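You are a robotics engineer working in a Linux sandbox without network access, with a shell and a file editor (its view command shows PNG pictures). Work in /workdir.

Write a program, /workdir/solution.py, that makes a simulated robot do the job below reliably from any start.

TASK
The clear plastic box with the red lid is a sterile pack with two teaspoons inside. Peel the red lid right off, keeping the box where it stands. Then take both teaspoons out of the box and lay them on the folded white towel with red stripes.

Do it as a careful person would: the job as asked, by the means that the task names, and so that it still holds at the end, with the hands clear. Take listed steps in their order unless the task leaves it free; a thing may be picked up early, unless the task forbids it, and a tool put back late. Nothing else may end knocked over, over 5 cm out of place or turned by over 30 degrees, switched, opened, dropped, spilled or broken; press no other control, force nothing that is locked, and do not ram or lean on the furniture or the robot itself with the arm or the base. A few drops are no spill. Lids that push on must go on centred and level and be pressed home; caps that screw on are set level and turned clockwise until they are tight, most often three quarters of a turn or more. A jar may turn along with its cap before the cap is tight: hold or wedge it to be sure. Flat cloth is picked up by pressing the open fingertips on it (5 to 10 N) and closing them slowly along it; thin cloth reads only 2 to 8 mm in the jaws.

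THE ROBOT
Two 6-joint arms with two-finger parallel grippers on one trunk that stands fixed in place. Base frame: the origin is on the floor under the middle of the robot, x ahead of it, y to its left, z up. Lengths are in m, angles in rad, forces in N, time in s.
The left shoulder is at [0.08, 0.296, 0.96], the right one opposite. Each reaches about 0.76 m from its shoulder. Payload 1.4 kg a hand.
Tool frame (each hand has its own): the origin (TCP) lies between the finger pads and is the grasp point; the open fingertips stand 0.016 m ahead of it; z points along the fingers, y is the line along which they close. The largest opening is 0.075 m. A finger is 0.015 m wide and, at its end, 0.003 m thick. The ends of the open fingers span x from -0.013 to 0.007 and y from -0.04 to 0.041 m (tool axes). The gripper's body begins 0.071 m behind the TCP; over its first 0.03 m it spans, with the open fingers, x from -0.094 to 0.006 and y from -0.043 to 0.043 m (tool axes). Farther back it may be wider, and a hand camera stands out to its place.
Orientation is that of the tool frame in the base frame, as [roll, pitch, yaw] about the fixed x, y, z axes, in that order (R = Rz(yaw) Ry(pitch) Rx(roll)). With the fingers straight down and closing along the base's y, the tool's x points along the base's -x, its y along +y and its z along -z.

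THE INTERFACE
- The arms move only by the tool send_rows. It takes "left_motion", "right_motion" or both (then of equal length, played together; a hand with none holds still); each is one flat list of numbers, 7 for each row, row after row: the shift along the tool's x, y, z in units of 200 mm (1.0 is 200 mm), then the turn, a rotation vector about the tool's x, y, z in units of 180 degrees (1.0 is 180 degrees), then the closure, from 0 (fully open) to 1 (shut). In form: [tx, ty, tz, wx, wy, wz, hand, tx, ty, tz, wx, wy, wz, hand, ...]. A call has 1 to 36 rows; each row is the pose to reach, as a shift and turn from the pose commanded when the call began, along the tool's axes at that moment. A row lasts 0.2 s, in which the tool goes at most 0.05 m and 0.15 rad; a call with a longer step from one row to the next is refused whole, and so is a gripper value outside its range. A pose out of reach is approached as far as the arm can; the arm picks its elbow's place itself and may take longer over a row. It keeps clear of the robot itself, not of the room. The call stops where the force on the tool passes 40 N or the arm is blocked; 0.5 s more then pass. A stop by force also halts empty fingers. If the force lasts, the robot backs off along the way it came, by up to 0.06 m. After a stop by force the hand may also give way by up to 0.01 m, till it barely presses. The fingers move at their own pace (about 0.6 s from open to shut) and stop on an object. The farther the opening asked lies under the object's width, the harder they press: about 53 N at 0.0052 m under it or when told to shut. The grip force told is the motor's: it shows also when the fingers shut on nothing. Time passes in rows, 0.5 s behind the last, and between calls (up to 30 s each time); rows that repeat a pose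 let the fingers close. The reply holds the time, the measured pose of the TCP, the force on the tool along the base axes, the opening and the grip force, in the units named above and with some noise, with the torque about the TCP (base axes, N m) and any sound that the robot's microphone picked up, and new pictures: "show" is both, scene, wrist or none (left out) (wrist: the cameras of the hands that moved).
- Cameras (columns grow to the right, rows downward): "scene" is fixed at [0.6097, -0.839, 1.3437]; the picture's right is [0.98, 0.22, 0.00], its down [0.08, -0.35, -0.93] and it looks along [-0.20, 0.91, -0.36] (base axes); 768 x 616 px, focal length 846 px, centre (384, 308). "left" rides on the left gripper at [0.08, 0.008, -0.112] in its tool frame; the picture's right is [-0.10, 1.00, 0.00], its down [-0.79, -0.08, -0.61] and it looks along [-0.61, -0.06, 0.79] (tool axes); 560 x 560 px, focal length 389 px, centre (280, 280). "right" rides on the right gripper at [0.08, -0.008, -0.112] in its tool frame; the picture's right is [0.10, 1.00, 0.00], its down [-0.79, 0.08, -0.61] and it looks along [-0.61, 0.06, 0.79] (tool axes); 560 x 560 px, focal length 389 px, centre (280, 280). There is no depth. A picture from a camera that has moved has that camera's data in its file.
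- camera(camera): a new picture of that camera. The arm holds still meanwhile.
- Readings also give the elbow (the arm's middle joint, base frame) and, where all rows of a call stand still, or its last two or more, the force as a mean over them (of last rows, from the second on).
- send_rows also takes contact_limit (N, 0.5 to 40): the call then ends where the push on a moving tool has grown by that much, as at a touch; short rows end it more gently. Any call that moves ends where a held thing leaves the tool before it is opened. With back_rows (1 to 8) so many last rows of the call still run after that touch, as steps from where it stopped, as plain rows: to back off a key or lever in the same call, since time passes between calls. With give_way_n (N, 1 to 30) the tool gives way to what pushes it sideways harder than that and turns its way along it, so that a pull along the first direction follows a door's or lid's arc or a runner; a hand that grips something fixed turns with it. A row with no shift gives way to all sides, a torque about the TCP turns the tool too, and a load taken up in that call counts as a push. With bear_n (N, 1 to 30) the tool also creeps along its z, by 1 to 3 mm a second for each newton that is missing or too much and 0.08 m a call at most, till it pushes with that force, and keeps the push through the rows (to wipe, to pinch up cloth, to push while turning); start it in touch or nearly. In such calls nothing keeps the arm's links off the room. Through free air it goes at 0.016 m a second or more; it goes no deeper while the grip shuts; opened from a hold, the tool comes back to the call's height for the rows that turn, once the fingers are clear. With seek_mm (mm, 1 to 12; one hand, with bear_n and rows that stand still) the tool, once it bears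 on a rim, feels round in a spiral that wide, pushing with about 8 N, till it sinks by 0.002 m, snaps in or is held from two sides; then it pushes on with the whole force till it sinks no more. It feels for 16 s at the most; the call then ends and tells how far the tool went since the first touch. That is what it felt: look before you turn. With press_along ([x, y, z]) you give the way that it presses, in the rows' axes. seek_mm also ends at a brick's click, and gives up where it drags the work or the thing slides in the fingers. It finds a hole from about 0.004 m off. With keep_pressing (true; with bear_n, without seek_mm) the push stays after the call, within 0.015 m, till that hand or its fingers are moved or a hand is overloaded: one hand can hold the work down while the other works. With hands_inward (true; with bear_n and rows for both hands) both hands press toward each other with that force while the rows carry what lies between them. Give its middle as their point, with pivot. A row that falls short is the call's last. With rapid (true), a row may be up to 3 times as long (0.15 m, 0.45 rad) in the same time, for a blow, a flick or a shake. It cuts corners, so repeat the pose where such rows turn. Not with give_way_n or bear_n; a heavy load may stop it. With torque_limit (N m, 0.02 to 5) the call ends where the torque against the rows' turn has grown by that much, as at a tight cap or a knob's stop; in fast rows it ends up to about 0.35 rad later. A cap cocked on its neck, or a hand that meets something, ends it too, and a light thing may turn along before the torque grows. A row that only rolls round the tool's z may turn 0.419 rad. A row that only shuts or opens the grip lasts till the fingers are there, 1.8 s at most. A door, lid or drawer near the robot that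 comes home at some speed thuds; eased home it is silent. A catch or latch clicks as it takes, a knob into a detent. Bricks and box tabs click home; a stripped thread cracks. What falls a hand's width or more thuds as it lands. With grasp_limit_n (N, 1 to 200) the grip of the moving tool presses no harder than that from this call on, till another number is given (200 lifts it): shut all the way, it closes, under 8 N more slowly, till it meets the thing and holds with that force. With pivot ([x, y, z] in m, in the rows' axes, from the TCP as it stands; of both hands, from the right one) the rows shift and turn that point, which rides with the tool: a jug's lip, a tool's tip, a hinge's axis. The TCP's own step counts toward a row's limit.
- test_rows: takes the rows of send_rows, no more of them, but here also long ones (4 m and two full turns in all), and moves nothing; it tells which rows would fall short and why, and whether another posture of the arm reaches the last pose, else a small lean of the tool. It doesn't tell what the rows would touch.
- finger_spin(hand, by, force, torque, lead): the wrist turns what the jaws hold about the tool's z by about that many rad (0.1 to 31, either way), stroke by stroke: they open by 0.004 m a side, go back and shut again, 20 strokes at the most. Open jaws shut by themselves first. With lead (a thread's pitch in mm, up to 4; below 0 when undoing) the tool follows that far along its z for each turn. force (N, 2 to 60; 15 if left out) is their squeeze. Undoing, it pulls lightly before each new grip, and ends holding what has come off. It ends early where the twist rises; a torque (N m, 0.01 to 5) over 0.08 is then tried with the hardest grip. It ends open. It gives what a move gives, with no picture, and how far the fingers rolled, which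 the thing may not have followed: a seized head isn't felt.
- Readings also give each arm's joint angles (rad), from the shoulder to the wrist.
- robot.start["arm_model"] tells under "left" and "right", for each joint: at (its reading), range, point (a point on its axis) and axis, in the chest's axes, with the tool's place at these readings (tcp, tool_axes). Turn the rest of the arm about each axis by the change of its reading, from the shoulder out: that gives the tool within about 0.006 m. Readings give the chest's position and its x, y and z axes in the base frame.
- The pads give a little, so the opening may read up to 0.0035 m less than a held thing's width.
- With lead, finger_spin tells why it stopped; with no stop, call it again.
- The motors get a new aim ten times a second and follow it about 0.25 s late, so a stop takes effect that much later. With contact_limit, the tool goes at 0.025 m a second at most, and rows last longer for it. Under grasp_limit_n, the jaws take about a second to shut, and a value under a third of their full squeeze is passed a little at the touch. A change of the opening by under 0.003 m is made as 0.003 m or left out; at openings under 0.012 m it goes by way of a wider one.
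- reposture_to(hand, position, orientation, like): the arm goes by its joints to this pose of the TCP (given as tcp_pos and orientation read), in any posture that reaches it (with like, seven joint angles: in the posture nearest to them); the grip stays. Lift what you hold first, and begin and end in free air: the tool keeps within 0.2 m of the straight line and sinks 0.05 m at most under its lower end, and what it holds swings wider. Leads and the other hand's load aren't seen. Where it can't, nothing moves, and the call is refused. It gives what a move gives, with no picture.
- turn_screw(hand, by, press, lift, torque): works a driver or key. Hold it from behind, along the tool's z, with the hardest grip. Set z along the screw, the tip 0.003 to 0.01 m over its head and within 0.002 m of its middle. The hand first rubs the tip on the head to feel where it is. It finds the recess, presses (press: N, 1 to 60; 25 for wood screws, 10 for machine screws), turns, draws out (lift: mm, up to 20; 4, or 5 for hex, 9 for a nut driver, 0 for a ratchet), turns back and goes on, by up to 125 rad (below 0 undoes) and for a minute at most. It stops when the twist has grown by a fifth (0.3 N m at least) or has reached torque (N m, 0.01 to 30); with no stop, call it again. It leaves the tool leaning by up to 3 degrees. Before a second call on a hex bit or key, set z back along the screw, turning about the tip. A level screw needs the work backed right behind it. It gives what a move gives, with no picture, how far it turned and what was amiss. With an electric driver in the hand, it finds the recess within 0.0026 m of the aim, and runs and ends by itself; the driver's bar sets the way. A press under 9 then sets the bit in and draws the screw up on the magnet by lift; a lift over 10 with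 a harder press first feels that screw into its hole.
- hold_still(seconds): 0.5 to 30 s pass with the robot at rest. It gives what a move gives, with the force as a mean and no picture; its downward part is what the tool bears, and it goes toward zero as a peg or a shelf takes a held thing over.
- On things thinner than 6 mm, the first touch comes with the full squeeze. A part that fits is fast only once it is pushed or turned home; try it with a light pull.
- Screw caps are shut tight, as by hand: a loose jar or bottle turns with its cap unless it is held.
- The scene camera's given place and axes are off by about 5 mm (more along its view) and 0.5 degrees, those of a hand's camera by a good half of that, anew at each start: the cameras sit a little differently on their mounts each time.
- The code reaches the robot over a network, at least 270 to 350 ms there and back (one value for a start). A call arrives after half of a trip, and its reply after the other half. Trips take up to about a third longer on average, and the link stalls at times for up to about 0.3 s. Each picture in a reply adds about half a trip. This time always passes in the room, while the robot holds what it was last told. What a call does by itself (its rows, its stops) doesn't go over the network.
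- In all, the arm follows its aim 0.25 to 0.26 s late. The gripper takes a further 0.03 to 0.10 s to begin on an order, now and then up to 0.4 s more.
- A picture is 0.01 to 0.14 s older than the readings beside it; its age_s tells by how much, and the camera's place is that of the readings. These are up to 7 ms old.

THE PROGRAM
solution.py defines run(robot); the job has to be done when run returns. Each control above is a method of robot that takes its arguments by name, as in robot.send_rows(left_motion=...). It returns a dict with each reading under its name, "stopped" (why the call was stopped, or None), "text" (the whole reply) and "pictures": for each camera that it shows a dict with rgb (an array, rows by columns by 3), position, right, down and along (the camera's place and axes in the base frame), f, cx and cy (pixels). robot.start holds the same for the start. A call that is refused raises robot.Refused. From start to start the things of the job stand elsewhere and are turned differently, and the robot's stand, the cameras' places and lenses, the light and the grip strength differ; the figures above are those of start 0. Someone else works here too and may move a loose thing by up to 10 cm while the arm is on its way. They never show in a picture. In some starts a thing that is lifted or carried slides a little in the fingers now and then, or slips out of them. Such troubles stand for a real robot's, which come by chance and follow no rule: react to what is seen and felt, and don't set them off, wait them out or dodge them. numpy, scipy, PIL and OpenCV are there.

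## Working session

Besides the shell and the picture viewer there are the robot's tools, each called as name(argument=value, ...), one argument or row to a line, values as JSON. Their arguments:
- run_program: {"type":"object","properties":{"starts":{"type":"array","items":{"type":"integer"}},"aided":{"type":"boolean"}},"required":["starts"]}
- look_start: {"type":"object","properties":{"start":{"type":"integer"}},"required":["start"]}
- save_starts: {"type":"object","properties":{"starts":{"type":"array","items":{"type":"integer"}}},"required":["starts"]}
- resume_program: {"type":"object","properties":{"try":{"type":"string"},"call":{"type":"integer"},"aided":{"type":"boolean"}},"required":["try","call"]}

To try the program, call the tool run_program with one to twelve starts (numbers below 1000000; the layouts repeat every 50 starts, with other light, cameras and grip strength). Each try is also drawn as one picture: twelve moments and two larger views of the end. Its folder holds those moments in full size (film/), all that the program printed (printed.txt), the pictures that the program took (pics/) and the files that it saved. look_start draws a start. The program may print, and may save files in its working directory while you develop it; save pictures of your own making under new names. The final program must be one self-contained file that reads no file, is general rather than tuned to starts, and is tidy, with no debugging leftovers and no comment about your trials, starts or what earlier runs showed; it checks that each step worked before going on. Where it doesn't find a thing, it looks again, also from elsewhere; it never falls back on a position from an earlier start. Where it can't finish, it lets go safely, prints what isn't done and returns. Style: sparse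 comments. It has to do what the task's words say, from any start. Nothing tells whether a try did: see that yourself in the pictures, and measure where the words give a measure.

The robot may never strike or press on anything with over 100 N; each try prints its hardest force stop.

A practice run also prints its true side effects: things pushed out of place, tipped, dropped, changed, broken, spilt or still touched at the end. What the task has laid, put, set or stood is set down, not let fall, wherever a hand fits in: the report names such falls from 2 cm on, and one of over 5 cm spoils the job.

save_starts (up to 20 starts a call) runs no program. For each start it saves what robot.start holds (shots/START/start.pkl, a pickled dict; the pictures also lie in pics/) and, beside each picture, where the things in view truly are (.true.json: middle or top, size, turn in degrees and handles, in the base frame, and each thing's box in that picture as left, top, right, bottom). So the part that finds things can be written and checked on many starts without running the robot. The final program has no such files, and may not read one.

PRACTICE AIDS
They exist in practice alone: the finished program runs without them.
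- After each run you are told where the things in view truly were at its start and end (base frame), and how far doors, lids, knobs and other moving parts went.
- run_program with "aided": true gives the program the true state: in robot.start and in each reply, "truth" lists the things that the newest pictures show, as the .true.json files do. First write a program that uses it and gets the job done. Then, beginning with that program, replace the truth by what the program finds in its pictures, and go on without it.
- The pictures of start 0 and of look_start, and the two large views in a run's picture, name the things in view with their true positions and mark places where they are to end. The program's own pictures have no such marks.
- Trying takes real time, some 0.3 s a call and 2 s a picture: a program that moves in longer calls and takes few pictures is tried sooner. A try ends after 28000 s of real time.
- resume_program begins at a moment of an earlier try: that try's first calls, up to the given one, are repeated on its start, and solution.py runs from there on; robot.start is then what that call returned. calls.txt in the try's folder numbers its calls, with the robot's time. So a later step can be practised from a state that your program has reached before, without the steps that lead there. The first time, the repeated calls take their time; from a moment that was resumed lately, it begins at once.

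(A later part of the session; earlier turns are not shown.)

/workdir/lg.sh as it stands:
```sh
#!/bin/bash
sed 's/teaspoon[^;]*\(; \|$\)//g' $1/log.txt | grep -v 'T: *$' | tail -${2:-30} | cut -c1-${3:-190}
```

```bash
cd /workdir; ./lg.sh runs/022_start3 200 150 | sed -n '/^towel/,$p'
```

```text
towel [ 464. -196.] -24.000000000000004 0.6105442643165588
#18 [25.0] hold_box/move L tip=[-91.   22.1  43.3] dip=10 lead=[-1.3  1.9 -3.9] F=[-1.3 -1.5  2.5] w=74.9 g=0 
#19 [26.6] hold_box/move L tip=[-82.5  18.9  10.3] dip=9 lead=[-1.6  0.1 -2.7] F=[-1.3  0.   3. ] w=74.9 g=0 
#20 [28.6] hold_box/move L tip=[-56.7   8.6   9.2] dip=3 lead=[ 0.6 -1.  -2.3] F=[-3.3  2.8  2.2] w=74.9 g=0 
#21 [30.3] hold_box/move L tip=[-47.3   4.5   8.8] dip=3 lead=[-0.1 -0.  -6.3] F=[-3.   1.7  1.7] w=74.9 g=0 
#22 [31.9] hold_box/jaws L tip=[-47.2   4.3   7.9] dip=3 lead=[-0.1  0.1 -4.7] F=[-1.4  0.5  2.7] w=68.4 g=13 
      T: box [0.551, 0.131, 0.93] y-1 t0; lid [0.551, 0.131, 0.959] y-1 t0
#23 [33.1] hold_box/jaws L tip=[-47.1   4.3   7.9] dip=3 lead=[-0.2  0.1 -4.7] F=[-2.1  1.3  2. ] w=67.7 g=54 
   see_lid right True share=0.74 chi=3.0 box=[552.4 128.7] -0.3 off=[ 0.3 -0.  -0.1  0.2  2.7  0.1] sh=[-1.5  5.1 -2.1] m=[0.2 0.2 2.5]
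#25 [35.0] pinch_lid/move R tip=[-51.8 -69.7  67.5] dip=15 lead=[ 3.6  1.3 -0.8] F=[-4.5 -1.7 -0.3] w=45.0 g=0 
      T: box [0.551, 0.131, 0.93] y0 t0; lid [0.551, 0.131, 0.959] y0 t0
   see_lid right True share=0.79 chi=6.6 box=[552.2 128.9] -0.1 off=[ 0.2  0.  -0.   0.2  2.5 -0.1] sh=[-1.3  4.9 -1.5] m=[0.3 0.  2.4]
#27 [37.8] pinch_lid/move R tip=[-46.1 -42.2  59.6] dip=15 lead=[ 2.8  2.4 -2.6] F=[-4.  -2.2  1.9] w=45.0 g=0 
#28 [39.6] pinch_lid/jaws R tip=[-44.3 -41.8  59.2] dip=15 lead=[ 0.5  1.8 -3. ] F=[-4.  -2.8  0.6] w=16.9 g=57 
      T: lid [0.551, 0.131, 0.96] y0 t0
#29 [40.9] run/peel R tip=[-43.9 -42.2  61.1] dip=15 lead=[ 0.   2.3 19.5] F=[ 6.4  1.8 -3.4] w=16.9 g=58 
#29 [40.9] run/peel L tip=[-47.3   4.1   6.6] dip=4 lead=[-13.3   5.8 -38.5] F=[-0.1  0.6  3.7] w=67.7 g=53 
#30 [42.1] run/peel R tip=[-43.8 -42.3  61.1] dip=15 lead=[-0.2  2.9 26.6] F=[ 1.5  0.8 -3.4] w=16.9 g=58 
#30 [42.1] run/peel L tip=[-47.6   3.6   6.3] dip=4 lead=[-17.1   8.  -47.9] F=[1.  0.2 1.5] w=67.3 g=53 
      T: box [0.551, 0.131, 0.931] y0 t0; 
#31 [43.2] run/peel R tip=[-43.4 -41.5  64.3] dip=14 lead=[-0.9  2.7 30.7] F=[-2.  -1.3 -4.2] w=16.6 g=58 
#31 [43.2] run/peel L tip=[-47.7   4.    5.6] dip=4 lead=[-21.3   9.4 -56.7] F=[-0.5  1.2  6.3] w=67.0 g=51 
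      heard: pop
      T: box [0.551, 0.132, 0.93] y0 t0; towel [0.472, -0.194, 0.908] y-26 t0; lid [0.552, 0.132, 0.962] y0 t1
#32 [44.4] run/peel R tip=[-43.2 -42.   64.5] dip=14 lead=[-1.4  3.5 37.6] F=[-5.1 -0.9 -4.7] w=16.6 g=58 
#32 [44.4] run/peel L tip=[-47.8   4.4   5.2] dip=4 lead=[-25.9  11.  -65.6] F=[0.4 0.6 5.1] w=67.0 g=50 
      T: box [0.551, 0.131, 0.93] y0 t0; lid [0.551, 0.132, 0.962] y0 t1
#33 [45.6] run/peel R tip=[-43.6 -41.5  65.3] dip=14 lead=[-1.4  3.4 43.9] F=[ 1.5  1.2 -6.5] w=16.6 g=58 
#34 [46.8] run/peel R tip=[-43.5 -41.4  65.6] dip=14 lead=[-2.1  3.5 50.6] F=[-0.5 -0.5 -8.2] w=16.6 g=58 
#35 [48.0] run/peel R tip=[-42.9 -41.7  66.9] dip=14 lead=[-3.4  4.  56.4] F=[ 0.7  0.7 -8.6] w=16.6 g=58 
      T: box [0.552, 0.132, 0.931] y0 t1; lid [0.552, 0.132, 0.963] y0 t1
#36 [49.1] run/peel R tip=[-42.9 -41.3  68.7] dip=13 lead=[-4.2  3.8 61.6] F=[ 2.9  1.3 -8.8] w=16.6 g=59 
      T: box [0.553, 0.131, 0.932] y0 t2; lid [0.552, 0.132, 0.964] y0 t1
#37 [51.1] run/peel R tip=[-44.7 -38.8 114.2] dip=8 lead=[0. 0. 0.] F=[-0.3  0.1 -0.5] w=16.6 g=58 stopped in row 2 (left hand): the held thing left t
      T: box [0.564, 0.122, 0.93] y0 t0; towel [0.472, -0.194, 0.908] y-26 t0; lid [0.548, 0.137, 1.02] y2 t6
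#38 [52.7] run/peel L tip=[-48.4   3.6   4.2] dip=4 lead=[1.4 0.3 3.6] F=[ 0.1  0.4 -2.1] w=58.3 g=0 
#38 [52.7] run/peel R tip=[-44.6 -41.7  92.2] dip=15 lead=[0.5 1.8 6.6] F=[ 0.6 -0.8 -2.1] w=16.6 g=57 
      T: lid [0.551, 0.132, 0.989] y0 t3
#40 [57.1] lay_lid/move R tip=[  19.2 -190.6   58.5] dip=15 lead=[-1.2 -0.3 -1.4] F=[ 4.   0.9 -0.2] w=16.2 g=58 
      T: lid [0.629, -0.078, 0.957] y-60 t3
#41 [58.9] lay_lid/move R tip=[  25.5 -190.9   39.6] dip=27 lead=[ -3.8  -0.2 -11.1] F=[-4.3 -0.8  2.9] w=16.2 g=58 
      T: lid [0.633, -0.078, 0.929] y-61 t15
#42 [60.1] lay_lid/jaws R tip=[  25.  -190.2   39.7] dip=27 lead=[-1.3 -0.2 -7.2] F=[-3.6 -0.9  0.3] w=17.3 g=7 
      T: lid [0.633, -0.078, 0.928] y-61 t15
#43 [62.5] lay_lid/move R tip=[  24.1 -187.8   30.5] dip=26 lead=[ -6.8  -2.1 -23.1] F=[-1.  -1.1  3.8] w=17.3 g=9 
      T: lid [0.634, -0.077, 0.924] y-61 t13
#44 [63.9] lay_lid/jaws R tip=[  20.9 -188.7   20.7] dip=28 lead=[-2.5 -0.8 -7.4] F=[-0.5 -1.   1.5] w=26.3 g=0 
      T: lid [0.63, -0.079, 0.919] y-61 t2
#45 [66.0] lay_lid/move R tip=[  -6.9 -201.8   16.9] dip=28 lead=[-2.1 -2.2  1.7] F=[3.3 1.5 0. ] w=26.3 g=0 
      T: towel [0.458, -0.202, 0.908] y-23 t0; lid [0.629, -0.08, 0.918] y-61 t0
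#46 [67.4] lay_lid/move R tip=[ -28.5 -208.2   70.8] dip=30 lead=[ 1.6  0.9 13.5] F=[-0.1  0.1 -2.6] w=26.3 g=0 
      T: box [0.564, 0.122, 0.93] y0 t0
#48 [72.5] run/move R tip=[-213.3 -506.8  156.7] dip=61 lead=[-3.4 -0.4  3.7] F=[ 0.2  0.3 -4. ] w=74.9 g=0 
#50 [74.2] release_box/jaws L tip=[-48.1   4.1   4.3] dip=4 lead=[ 1.1 -0.2  3.5] F=[0.4 0.1 1.1] w=74.9 g=0 
#51 [76.3] release_box/move L tip=[-84.9  20.    5.2] dip=10 lead=[0.9 0.1 6.3] F=[ 1.   0.1 -6.2] w=74.9 g=0 
#52 [78.7] release_box/move L tip=[-106.7   26.1  116.1] dip=36 lead=[ 0.  -0.5  3.7] F=[-4.8  3.8 -4. ] w=74.9 g=0 
#53 [80.7] look_from/move L tip=[-51.   -0.1 134.8] dip=61 lead=[ 0.1  2.7 -0.6] F=[ 1.  -0.5  1.2] w=74.9 g=0 
#55 [82.6] look_from/move L tip=[ 11.3   0.5 112.5] dip=55 lead=[2.1 1.9 3.7] F=[ 6.1 -3.2  3.5] w=74.9 g=0 
#57 [84.4] look_from/move L tip=[50.7  0.  83.5] dip=53 lead=[-0.9  1.6 10.9] F=[ 6.4 -2.8  1.7] w=74.9 g=0 
#59 [86.2] look_from/move L tip=[ 5.3 -0.1 55. ] dip=60 lead=[ 1.5 -3.1  8.2] F=[-8.2  3.6 -4.7] w=74.9 g=0 
Traceback (most recent call last):
  File "solution.py", line 780, in run
    _run(robot)
    ~~~~^^^^^^^
  File "solution.py", line 699, in run
    job.move(left, backed(left.at(), up=0.06))
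    ~~~~~~~~^^^^^^^^^^^^^^^^^^^^^^^^^^^^^^^^^^
  File "solution.py", line 460, in move
    done = self.send({arm: arm.plan(goals, step)})
                           ~~~~~~~~^^^^^^^^^^^^^
  File "solution.py", line 402, in plan
    raise Trouble(f'a pose is out of reach of the {self.name} arm')
<run_path>.Trouble: a pose is out of reach of the left arm
```

```bash
cd /workdir && ls && ls src dev runs | head -80 && cat mk.sh && cat src/a_geo.py
```

```text
dev
lg.sh
mk.sh
mont.py
pics
pp.sh
runs
shots
solution.py
src
start0
summ.py
dev:
arm.py
dbg.py
e1.py
e2.py
e3.py
e4.py
e5.py
e6.py
e7.py
e8.py
e9.py
g1.pkl
g1.py
g2.py
g3.py
kin.py
kp.py
ld.py
lib0.py
lib1.py
o1.py
o2.py
pre.py
quiet.py
shapefit.py
t1.py
t2.py
t3.py
t4.py
t5.py
t6.py
t7.py
t8.py
t9.py
tools.py
v1.py
v2.py
v3.py
variant.txt
vis0.py
x1.py
x2.py
x3.py

runs:
003_start0
004_start1
005_start0
005_start1
005_start2
006_start0
006_start1
006_start2
007_start0
008_start0
009_start0
010_start0
011_start0
012_start0
013_start0
014_start0
015_start0
016_start10
016_start3
016_start4
016_start5
016_start6
016_start7
016_start8
016_start9
017_start7
018_start3
018_start4
019_start3
020_start105
020_start155
020_start5
020_start55
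021_start1
#!/bin/bash
# mk.sh [extra files...] : src + extras -> solution.py
cd /workdir; cat src/[a-y]_*.py "$@" > solution.py; python3 -c "import ast;ast.parse(open('solution.py').read())"
"""Peel the lid off the sterile box and lay its two teaspoons on the striped towel."""
import cv2
import numpy as np
from scipy.ndimage import map_coordinates
from scipy.optimize import least_squares
from scipy.spatial.transform import Rotation

COUNTER = 0.9
OPEN = 0.075
TIP = 0.016


class Trouble(Exception):
    pass


# Geometry

def pose(p, R=np.eye(3)):
    T = np.eye(4)
    T[:3, :3], T[:3, 3] = R, p
    return T


def unit(v):
    return np.asarray(v, float) / np.linalg.norm(v)


def spin(w):
    return cv2.Rodrigues(np.asarray(w, float))[0]


def frame(z, x):
    z = unit(z)
    x = unit(x - z * np.dot(x, z))
    return np.column_stack([x, np.cross(z, x), z])


def twist(A, B):
    """Shift and turn from pose A to pose B."""
    return np.r_[B[:3, 3] - A[:3, 3], Rotation.from_matrix(B[:3, :3] @ A[:3, :3].T).as_rotvec()]


def motion(d):
    return pose(d[:3], spin(d[3:]))


def carry(T, points):
    return np.asarray(points) @ T[:3, :3].T + T[:3, 3]


def place(x, y, yaw=0.0):
    return pose([x, y, COUNTER], spin([0, 0, yaw]))


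def yaw_of(T):
    return np.arctan2(T[1, 0], T[0, 0])


def facing(yaw, dip, roll=0.0):
    """Tool axes for fingers that point along yaw, dipped and rolled (degrees); unrolled, the jaws close level."""
    level = frame([1, 0, 0], [0, 0, -1])
    yaw, dip, roll = np.radians([yaw, dip, roll])
    return spin([0, 0, yaw]) @ spin([0, dip, 0]) @ spin([roll, 0, 0]) @ level


def tips_at(point, R):
    return pose(point - TIP * R[:, 2], R)


def backed(T, back=0.0, up=0.0):
    return pose(T[:3, 3] - back * T[:3, 2] + [0, 0, up], T[:3, :3])
```

```bash
cd /workdir && cat src/b_vis.py
```

```text
# Pictures

def project(pic, C, points):
    Q = (points - C[:3, 3]) @ C[:3, :3]
    return Q[:, :2] / np.maximum(Q[:, 2:], 0.01) * pic['f'] + [pic['cx'] - 0.5, pic['cy'] - 0.5]


def redness(rgb):
    r, g, b = cv2.split(cv2.GaussianBlur(rgb.astype(np.float32), (0, 0), 0.7))
    return (r - np.maximum(g, b) - 0.7 * np.maximum(g - b, 0)) / (r + 12)


class TopView:
    """A level grid at height z round a point, onto which pictures are laid."""

    def __init__(self, middle, half, z, cell):
        self.cell = cell
        xs, ys = (m + np.arange(-h, h, cell) for m, h in zip(middle, half))
        self.xy = np.dstack(np.meshgrid(xs, ys))
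        self.points = np.column_stack([self.xy.reshape(-1, 2), np.full(xs.size * ys.size, z)])

    def lay(self, pic, C, image):
        uv = project(pic, C, self.points).astype(np.float32).reshape(self.xy.shape)
        return cv2.remap(image, uv[..., 0], uv[..., 1], cv2.INTER_LINEAR)

    def match(self, image, pattern, radius, yaws):
        """Best score and place of a pattern, given as weights over a thing's own x and y."""
        n = int(radius / self.cell)
        X, Y = np.meshgrid(*[np.arange(-n, n + 1) * self.cell] * 2)
        best = (-np.inf, None)
        for yaw in yaws:
            c, s = np.cos(yaw), np.sin(yaw)
            weights = pattern(c * X + s * Y, c * Y - s * X).astype(np.float32)
            _, score, _, (i, j) = cv2.minMaxLoc(cv2.filter2D(image, -1, weights, borderType=cv2.BORDER_CONSTANT))
            if score > best[0]:
                best = (score, place(*self.xy[j, i], yaw))
        return best


def rounded(x, y, a, b, r):
    """Signed distance from a rounded rectangle."""
    dx, dy = np.abs(x) - a + r, np.abs(y) - b + r
    return np.hypot(np.maximum(dx, 0), np.maximum(dy, 0)) + np.minimum(np.maximum(dx, dy), 0) - r


def red_mask(pic):
    return np.clip((redness(pic['rgb']) - 0.15) / 0.25, 0, 1)


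# The lid

LID = (0.0845, 0.0486, 0.030)
LID_LOW, LID_TOP = 0.0508, 0.068
LID_MIDDLE = pose([0, 0, 0.06])


def lid_parts():
    a, b, r = LID
    t = np.concatenate([np.linspace(k, k + 1, 7) for k in range(4)]) * np.pi / 2
    corners = np.repeat([(1, 1), (-1, 1), (-1, -1), (1, -1)], 7, axis=0) * [a - r, b - r]
    body = np.vstack([np.column_stack([corners + (r - inset) * np.column_stack([np.cos(t), np.sin(t)]), np.full(28, z)])
                      for inset, z in ((0, LID_LOW), (0, 0.065), (0.0014, 0.0671), (0.0045, LID_TOP))])
    tab = np.array([(x, y, z) for x in (0.0828, 0.0843) for y in (-0.0247, 0.0247) for z in (0.0409, 0.065)])
    return [body, tab, tab * [-1, 1, 1]]


def lid_pattern(x, y):
    d = rounded(x, y, *LID)
    inside, ring = d < -0.004, (d > 0.008) & (d < 0.03)
    return inside / inside.sum() - ring / ring.sum()


def spot_lid(pic, C, top=COUNTER + LID_TOP):
    views = [TopView((0.55, 0.0), (0.35, 0.7), z, 0.004) for z in (top - 0.002, top - 0.016)]
    red = np.minimum(*[view.lay(pic, C, red_mask(pic)) for view in views])
    score, T = views[0].match(red, lid_pattern, 0.12, np.radians(np.arange(-90, 90, 7.5)))
    return T if score > 0.45 else None


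def aim_at_lid(pic, C):
    """Turn the camera till the lid's expected silhouette covers the red patch that is most like it."""
    uv = project(pic, C, lid_parts()[0])
    corner, size = uv.min(0) - 16, np.ptp(uv, axis=0) + 32
    if size.max() > 1000:
        return C
    shape = np.zeros((size[::-1] / 2).astype(int), np.float32)
    cv2.fillConvexPoly(shape, cv2.convexHull(((uv - corner) / 2).astype(np.int32)), 1)
    ring = cv2.dilate(shape, np.ones((13, 13))) - shape
    red = cv2.resize(red_mask(pic), None, fx=0.5, fy=0.5, interpolation=cv2.INTER_AREA)
    score = cv2.filter2D(red, -1, shape / shape.sum() - ring / ring.sum(), borderType=cv2.BORDER_CONSTANT)
    expected, found = (unit([u - pic['cx'], v - pic['cy'], pic['f']])
                       for u, v in (corner + size / 2, 2 * np.array(cv2.minMaxLoc(score)[3])))
    return C @ pose([0, 0, 0], spin(np.cross(found, expected)))


def lid_outline(pic, C):
    """Points on the lid's silhouette, with their outward normals in the picture."""
    hulls = []
    for P in lid_parts():
        uv = project(pic, C, P).astype(np.float32)
        k = cv2.convexHull(uv, returnPoints=False)[:, 0]
        hulls.append((P[k], uv[k]))
    points, normals = [], []
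    for P, uv in hulls:
        d = np.roll(uv, -1, 0) - uv
        length = np.linalg.norm(d, axis=1)
        run = np.r_[0, np.cumsum(length)]
        s = np.arange(2, min(run[-1], 4000), 4.0)
        i = np.searchsorted(run, s, 'right') - 1
        t = ((s - run[i]) / length[i])[:, None]
        X = P[i] * (1 - t) + np.roll(P, -1, 0)[i] * t
        q = project(pic, C, X)
        n = np.column_stack([d[i, 1], -d[i, 0]]) / length[i, None]
        n *= np.sign(((q - uv.mean(0)) * n).sum(1))[:, None]
        keep = np.array([all(cv2.pointPolygonTest(other, (float(u), float(v)), False) < 0
                             for _, other in hulls if other is not uv) for u, v in q + 1.5 * n], bool)
        points.append(X[keep])
        normals.append(n[keep])
    return np.vstack(points), np.vstack(normals)


def red_edges(red, contrast, q, n, reach):
    """Where the red ends along each normal, and whether such an edge was found."""
    s = np.arange(-reach - 2, reach + 2.01, 0.5)
    xy = q[:, None] + s[None, :, None] * n[:, None]
    v, d = (map_coordinates(image, [xy[..., 1], xy[..., 0]], order=1, cval=np.nan) for image in (red, contrast))
    drop = np.nan_to_num(v[:, :-8] - v[:, 8:]) * (v[:, :-8] > 0.22) * (v[:, 8:] < 0.3)
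    rows, k = np.arange(len(q)), np.argmax(drop * (1 - 0.5 * (s[4:-4] / reach) ** 2), 1)
    w = d[rows[:, None], k[:, None] + np.arange(9)]
    step = w[:, 0] - w[:, -1]
    part = np.clip((w - w[:, -1:]) / np.maximum(step, 1)[:, None], 0, 1)
    offset = np.nan_to_num(s[k] + 0.5 * (part.sum(1) - 0.5))
    return q + offset[:, None] * n, (drop[rows, k] > 0.18) & (step > 12)


def fit_lid(pic, guess):
    """The share of the outline that fits, the camera's pose in the box's frame and its covariance."""
    rgb = pic['rgb'].astype(np.float32)
    red, contrast = redness(rgb), cv2.GaussianBlur(rgb[..., 0] - rgb[..., 1], (0, 0), 0.7)
    spread, y = np.array([0.02] * 3 + [0.06] * 3), np.zeros(6)

    def camera(y):
        return LID_MIDDLE @ motion(y * spread) @ np.linalg.inv(LID_MIDDLE) @ guess

    for reach in (16, 11, 7, 4, 3, 3):
        X, n = lid_outline(pic, camera(y))
        edge, found = red_edges(red, contrast, project(pic, camera(y), X), n, reach)
        if found.sum() < 20:
            return 0.0, None, None

        def misfit(y):
            return np.r_[((project(pic, camera(y), X[found]) - edge[found]) * n[found]).sum(1), y]

        fit = least_squares(misfit, y, loss='cauchy', f_scale=max(0.6, reach / 5), max_nfev=15)
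        y = fit.x
    J = fit.jac[:-6] / spread
    information = J.T @ J * 60 / found.sum() + np.diag(0.1 / spread ** 2)
    return (np.abs(fit.fun[:-6]) < 1.2).sum() / len(X), camera(y), np.linalg.inv(information)


# The towel

TOWEL = (0.079, 0.082, 0.002)
TOWEL_TOP = 0.017


def towel_pattern(x, y):
    wave = np.cos(2 * np.pi * x / 0.0328) * (np.abs(y) < 0.076)
    stripes, gaps = np.maximum(wave - 0.4, 0) * (np.abs(x) < 0.08), np.maximum(-wave, 0) * (np.abs(x) < 0.066)
    return stripes / stripes.sum() - gaps / gaps.sum()


def spot_towel(pic, C):
    red, z = red_mask(pic), COUNTER + TOWEL_TOP
    view = TopView((0.55, -0.1), (0.3, 0.55), z, 0.004)
    _, T = view.match(view.lay(pic, C, red), towel_pattern, 0.14, np.radians(np.arange(-90, 90, 5)))
    view = TopView(T[:2, 3], (0.15, 0.15), z, 0.002)
    return view.match(view.lay(pic, C, red), towel_pattern, 0.14, yaw_of(T) + np.radians(np.arange(-4, 5)))


# The open fingertips in the left hand's picture; the right one's is its mirror image

FINGERTIPS = [
    ((0.004, -0.040, 0.008), [(179.6, 239.8), (174.3, 238.4), (171.1, 240.4), (141.8, 281.4), (136.8, 286.9),
                              (117.4, 305.4), (187.3, 305.4), (186.2, 262.4)]),
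    ((0.004, 0.040, 0.008), [(380.4, 222.8), (378.3, 247.2), (382.6, 285.4), (434.4, 285.4), (434.4, 271.8),
                             (417.9, 257.8), (388.1, 222.1), (384.3, 220.9)])]


def fingertip_shifts(pic, side):
    """For each fingertip that stands out clearly: its place on the tool and how far it is off in the picture."""
    def peak(a, b, c):
        return 0.5 * (a - c) / min(a - 2 * b + c, -1e-6)

    grey = np.log(pic['rgb'][:, ::side, 0].astype(np.float32) + 8)
    for point, outline in FINGERTIPS:
        outline = np.array(outline)
        u, v = outline[np.argmin(outline[:, 1])].astype(int) - [35, 12]
        shape = np.ones((56 * 8, 70 * 8), np.float32)
        cv2.fillPoly(shape, [np.round((outline - [u, v] + 0.5) * 8 - 0.5).astype(np.int32)], 0)
        shape = cv2.GaussianBlur(cv2.resize(shape, (70, 56), interpolation=cv2.INTER_AREA), (0, 0), 0.8)
        score = cv2.matchTemplate(grey[v - 25:v + 81, u - 25:u + 95], shape, cv2.TM_CCOEFF_NORMED)
        j, i = np.array(np.unravel_index(score[1:-1, 1:-1].argmax(), (49, 49))) + 1
        if score[j, i] > 0.85:
            shift = [side * (i - 25 + peak(*score[j, i - 1:i + 2])), j - 25 + peak(*score[j - 1:j + 2, i])]
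            yield np.array([point]) * [1, side, 1], np.array(shift)


# The counter

def bare_counter(view, pic, C):
    """Where the picture shows the counter's own pale colour."""
    rgb = cv2.medianBlur(view.lay(pic, C, pic['rgb']), 5).astype(np.float32) + 4
    light, tint = rgb.mean(2), np.log(rgb[..., ::2] / rgb[..., 1:2])
    near = (light > 60) & (np.linalg.norm(view.xy - C[:2, 3], axis=2) < 0.45)
    if not near.any():
        return near
    pale = near & (light >= np.median(light[near]))
    return (light > 0.6 * np.median(light[pale])) & (np.abs(tint - np.median(tint[pale], 0)).max(2) < 0.07)
```

```bash
cd /workdir && cat src/c_arm.py
```

```text
# The arms

PLAY = np.array([0.004, 0.009, 0.009, 0.007, 0.007, 0.006])
STIFFNESS = np.array([80.0, 80.0, 80.0, 10.0, 10.0, 10.0])


class Belief:
    """A Kalman estimate of the box's place, the scene camera's error and the errors of both arms."""
    BOX, SCENE = slice(0, 3), slice(3, 9)
    ARMS = {'left': slice(9, 24), 'right': slice(24, 39)}

    def __init__(self):
        arm = [0.007] * 3 + [0.05] * 3 + [0.012] * 3 + [0.004] * 3 + [0.006] * 3
        self.mean = np.zeros(39)
        self.cov = np.diag(np.square([0.1, 0.1, 0.5] + [0.006] * 3 + [0.008] * 3 + arm * 2))

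    def loosen_box(self, distance, angle):
        self.cov[self.BOX, self.BOX] += np.diag(np.square([distance, distance, angle]))

    def update(self, misfit, noise, gate):
        """Take in a measurement, given as a function that should be zero, unless it is too unlikely."""
        x = self.mean
        for _ in range(3):
            r = misfit(x)
            H = np.column_stack([(misfit(x + d) - r) * 1e6 for d in np.eye(len(x)) * 1e-6])
            weight = np.linalg.inv(H @ self.cov @ H.T + noise)
            surprise, gain = r + H @ (self.mean - x), self.cov @ H.T @ weight
            x = self.mean - gain @ surprise
        self.chi = surprise @ weight @ surprise
        if self.chi > gate:
            return False
        self.mean, self.cov = x, self.cov - gain @ H @ self.cov
        return True


class Arm:
    """Kinematics in joint readings; the poses that go in and out are true ones."""

    def __init__(self, name, start, belief):
        model, chest = start['arm_model'][name], np.array(start['chest position'])
        self.name, self.belief, self.side = name, belief, 1 if name == 'left' else -1
        self.used = [i for i, axis in enumerate(model['axis']) if any(axis)]
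        self.axes = np.array([unit(model['axis'][i]) for i in self.used])
        self.points = np.array(model['point'])[self.used] + chest
        self.zero = np.array(model['at'])[self.used]
        self.low, self.high = (np.array(model['range'])[self.used] + [0.02, -0.02]).T
        self.low[2] = max(self.low[2], 0.25)
        self.tool = pose(model['tcp'] + chest, Rotation.from_matrix(np.array(model['tool_axes']).T).as_matrix())
        self.mount = pose([0.08, self.side * 0.0079, -0.1113],
                          frame([-0.6091, -self.side * 0.0598, 0.7908], [-self.side * 0.0975, 0.9952, 0.0]))
        self.read(start)
        self.aim, self.opening = self.q, OPEN

    def chain(self, q):
        T, axes, points = np.eye(4), [], []
        for axis, point, angle in zip(self.axes, self.points, q - self.zero):
            axes.append(T[:3, :3] @ axis)
            points.append(carry(T, point))
            R = spin(axis * angle)
            T = T @ pose(point - R @ point, R)
        T = T @ self.tool
        return T, np.hstack([np.cross(axes, T[:3, 3] - np.array(points)), axes]).T

    def solve(self, T, q, low=-np.inf, high=np.inf):
        weight = np.array([1, 1, 1, 0.2, 0.2, 0.2])
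        for _ in range(30):
            now, J = self.chain(q)
            e, J = twist(now, T) * weight, J * weight[:, None]
            step = np.clip(np.linalg.solve(J.T @ J + 2e-5 * np.eye(6), J.T @ e), -0.3, 0.3)
            q, before = np.clip(q + step, low, high), q
            if np.abs(q - before).max() < 1e-4:
                break
        return q, np.linalg.norm(e)

    def read(self, reply):
        value = {key[len(self.name) + 1:]: v for key, v in reply.items() if key.startswith(self.name)}
        T = pose(value['tcp_pos'], Rotation.from_euler('xyz', value['orientation']).as_matrix())
        self.q = self.solve(T, np.array(value['joint angles'])[self.used])[0]
        self.width, self.force = value['width'], np.array(value['wrist_force'])

    def errors(self, x=None):
        return np.split((self.belief.mean if x is None else x)[Belief.ARMS[self.name]], [6, 9])

    def at(self, q=None, x=None):
        offset, shift, _ = self.errors(x)
        return pose(shift) @ self.chain((self.q if q is None else q) + offset)[0]

    def camera_mount(self, x=None):
        return self.mount @ motion(self.errors(x)[2])

    def joints_for(self, T, near):
        """Joint readings for a true pose, or None where it is out of reach."""
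        offset, shift, _ = self.errors()
        q, miss = self.solve(pose(-shift) @ T, near + offset, self.low + offset, self.high + offset)
        return q - offset if miss < 0.003 else None

    def plan(self, goals, step=0.035):
        """Joint aims along straight lines through the goals; each joint is led by its dead band."""
        q, before, aims = self.q, self.at(), []
        lead = np.clip(self.aim - q, -PLAY, PLAY)
        for T in goals:
            d = twist(before, T)
            n = int(max(np.linalg.norm(d[:3]) / step, np.linalg.norm(d[3:]) / 0.11)) + 1
            for part in np.arange(1, n + 1) / n:
                ahead = self.joints_for(pose(before[:3, 3] + d[:3] * part, spin(d[3:] * part) @ before[:3, :3]), q)
                if ahead is None:
                    raise Trouble(f'a pose is out of reach of the {self.name} arm')
                lead, q = np.clip(lead + 8 * (ahead - q), -PLAY, PLAY), ahead
                aims.append(q + lead)
            before = T
        return aims + aims[-1:]

    def loaded(self, q, force, point):
        """The aim with which the soft joints, standing at q, exert a force through a point."""
        J = self.chain(q + self.errors()[0])[1]
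        return q + J.T @ np.r_[force, np.cross(point - self.at(q)[:3, 3], force)] / STIFFNESS

    def divided(self, aims):
        steps, before = [], self.aim
        for aim in aims:
            d = twist(self.chain(before)[0], self.chain(aim)[0])
            n = int(max(np.linalg.norm(d[:3]) / 0.045, np.linalg.norm(d[3:]) / 0.135)) + 1
            steps += list(np.linspace(before, aim, n + 1)[1:])
            before = aim
        return steps

    def rows(self, aims):
        base, rows = np.linalg.inv(self.chain(self.aim)[0]), []
        for aim in aims:
            d = twist(np.eye(4), base @ self.chain(aim)[0])
            rows += [*d[:3] / 0.2, *d[3:] / np.pi, np.clip(1 - self.opening / OPEN, 0, 1)]
        return [float(v) for v in rows]


class Rig:
    """Moves the arms and keeps the belief up to date."""

    def __init__(self, robot):
        self.robot, self.reply, self.belief = robot, robot.start, Belief()
        self.left, self.right = self.arms = [Arm(name, robot.start, self.belief) for name in ('left', 'right')]

    def take(self, reply):
        self.reply = reply
        for arm in self.arms:
            arm.read(reply)

    def send(self, plans, **options):
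        """Play the arms' joint aims together; tells whether they ran to the end."""
        plans = {arm: arm.divided(aims) for arm, aims in plans.items()}
        count = max(map(len, plans.values()))
        for first in range(0, count, 36):
            parts = {arm: (aims + aims[-1:] * count)[first:min(first + 36, count)] for arm, aims in plans.items()}
            self.take(self.robot.send_rows(**{f'{arm.name}_motion': arm.rows(part) for arm, part in parts.items()},
                                           **options))
            if self.reply['stopped']:
                for arm in self.arms:
                    arm.aim = arm.q
                return False
            for arm, part in parts.items():
                arm.aim = part[-1]
        return True

    def move(self, arm, *goals, step=0.035):
        """A move through free air; tells whether it got there."""
        done = self.send({arm: arm.plan(goals, step)})
        if np.linalg.norm(arm.force) < 12:
            arm.aim = arm.q + np.clip(arm.aim - arm.q, -1.7 * PLAY, 1.7 * PLAY)
        return done and np.linalg.norm(twist(arm.at(), goals[-1])[:3]) < 0.015

    def settle(self, arm, T, within=0.001):
        """Work off what friction has left of the way to T."""
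        for _ in range(4):
            q = arm.joints_for(T, arm.q)
            if q is None or np.linalg.norm(twist(arm.at(), T)[:3]) < within or np.linalg.norm(arm.force) > 12:
                break
            rest, lead = q - arm.q, np.clip(arm.aim - arm.q, -1.5 * PLAY, 1.5 * PLAY)
            push = np.sign(rest) * np.maximum(lead * np.sign(rest), 0.7 * PLAY)
            self.send({arm: [q + np.where(np.abs(rest) < 0.0007, 0.5 * lead, push)] * 2})

    def jaws(self, arm, opening, **options):
        arm.opening = opening
        return self.send({arm: [arm.aim] * 2}, **options)

    def picture(self, name):
        return self.robot.camera(camera=name)['pictures'][name]

    def camera(self, name, pic, x=None):
        x = self.belief.mean if x is None else x
        if name == 'scene':
            return pose(pic['position'], frame(pic['along'], pic['right'])) @ motion(x[Belief.SCENE])
        arm = self.left if name == 'left' else self.right
        return arm.at(x=x) @ arm.camera_mount(x)

    def box(self, x=None):
        return place(*(self.belief.mean if x is None else x)[Belief.BOX])

    def see_fingertips(self, arm, pic):
        """Learn from the open fingertips how the camera sits on the hand; tells whether both were seen."""
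        seen = 0
        for point, shift in fingertip_shifts(pic, arm.side):
            pixel = project(pic, arm.mount, point)[0] + shift
            seen += self.belief.update(lambda x: project(pic, arm.camera_mount(x), point)[0] - pixel, np.eye(2), 16)
        return seen == 2

    def see_lid(self, name, pic):
        """Learn from the outline of the lid on its box; tells whether it was seen."""
        C = self.camera(name, pic)
        share, seen, cov = fit_lid(pic, aim_at_lid(pic, np.linalg.inv(self.box()) @ C))
        spotted = spot_lid(pic, C) if share < 0.75 else None
        if spotted is not None:
            fits = [fit_lid(pic, aim_at_lid(pic, np.linalg.inv(place(*spotted[:2, 3], yaw)) @ C))
                    for yaw in (yaw_of(spotted), 0.0)]
            share, seen, cov = max([(share, seen, cov)] + [f for f in fits if f[0] > 0.75], key=lambda f: f[0])
        self.share = share
        if share < 0.45:
            return False

        def misfit(x):
            D = seen @ np.linalg.inv(self.camera(name, pic, x)) @ self.box(x)
            return twist(LID_MIDDLE, D @ LID_MIDDLE)

        noise = cov + np.diag(np.square([0.001] * 3 + [0.005] * 3))
        if self.belief.update(misfit, noise, 30):
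            return True
        if share < 0.75:
            return False
        self.belief.loosen_box(0.3, 0.5)
        return self.belief.update(misfit, noise, 60)
```

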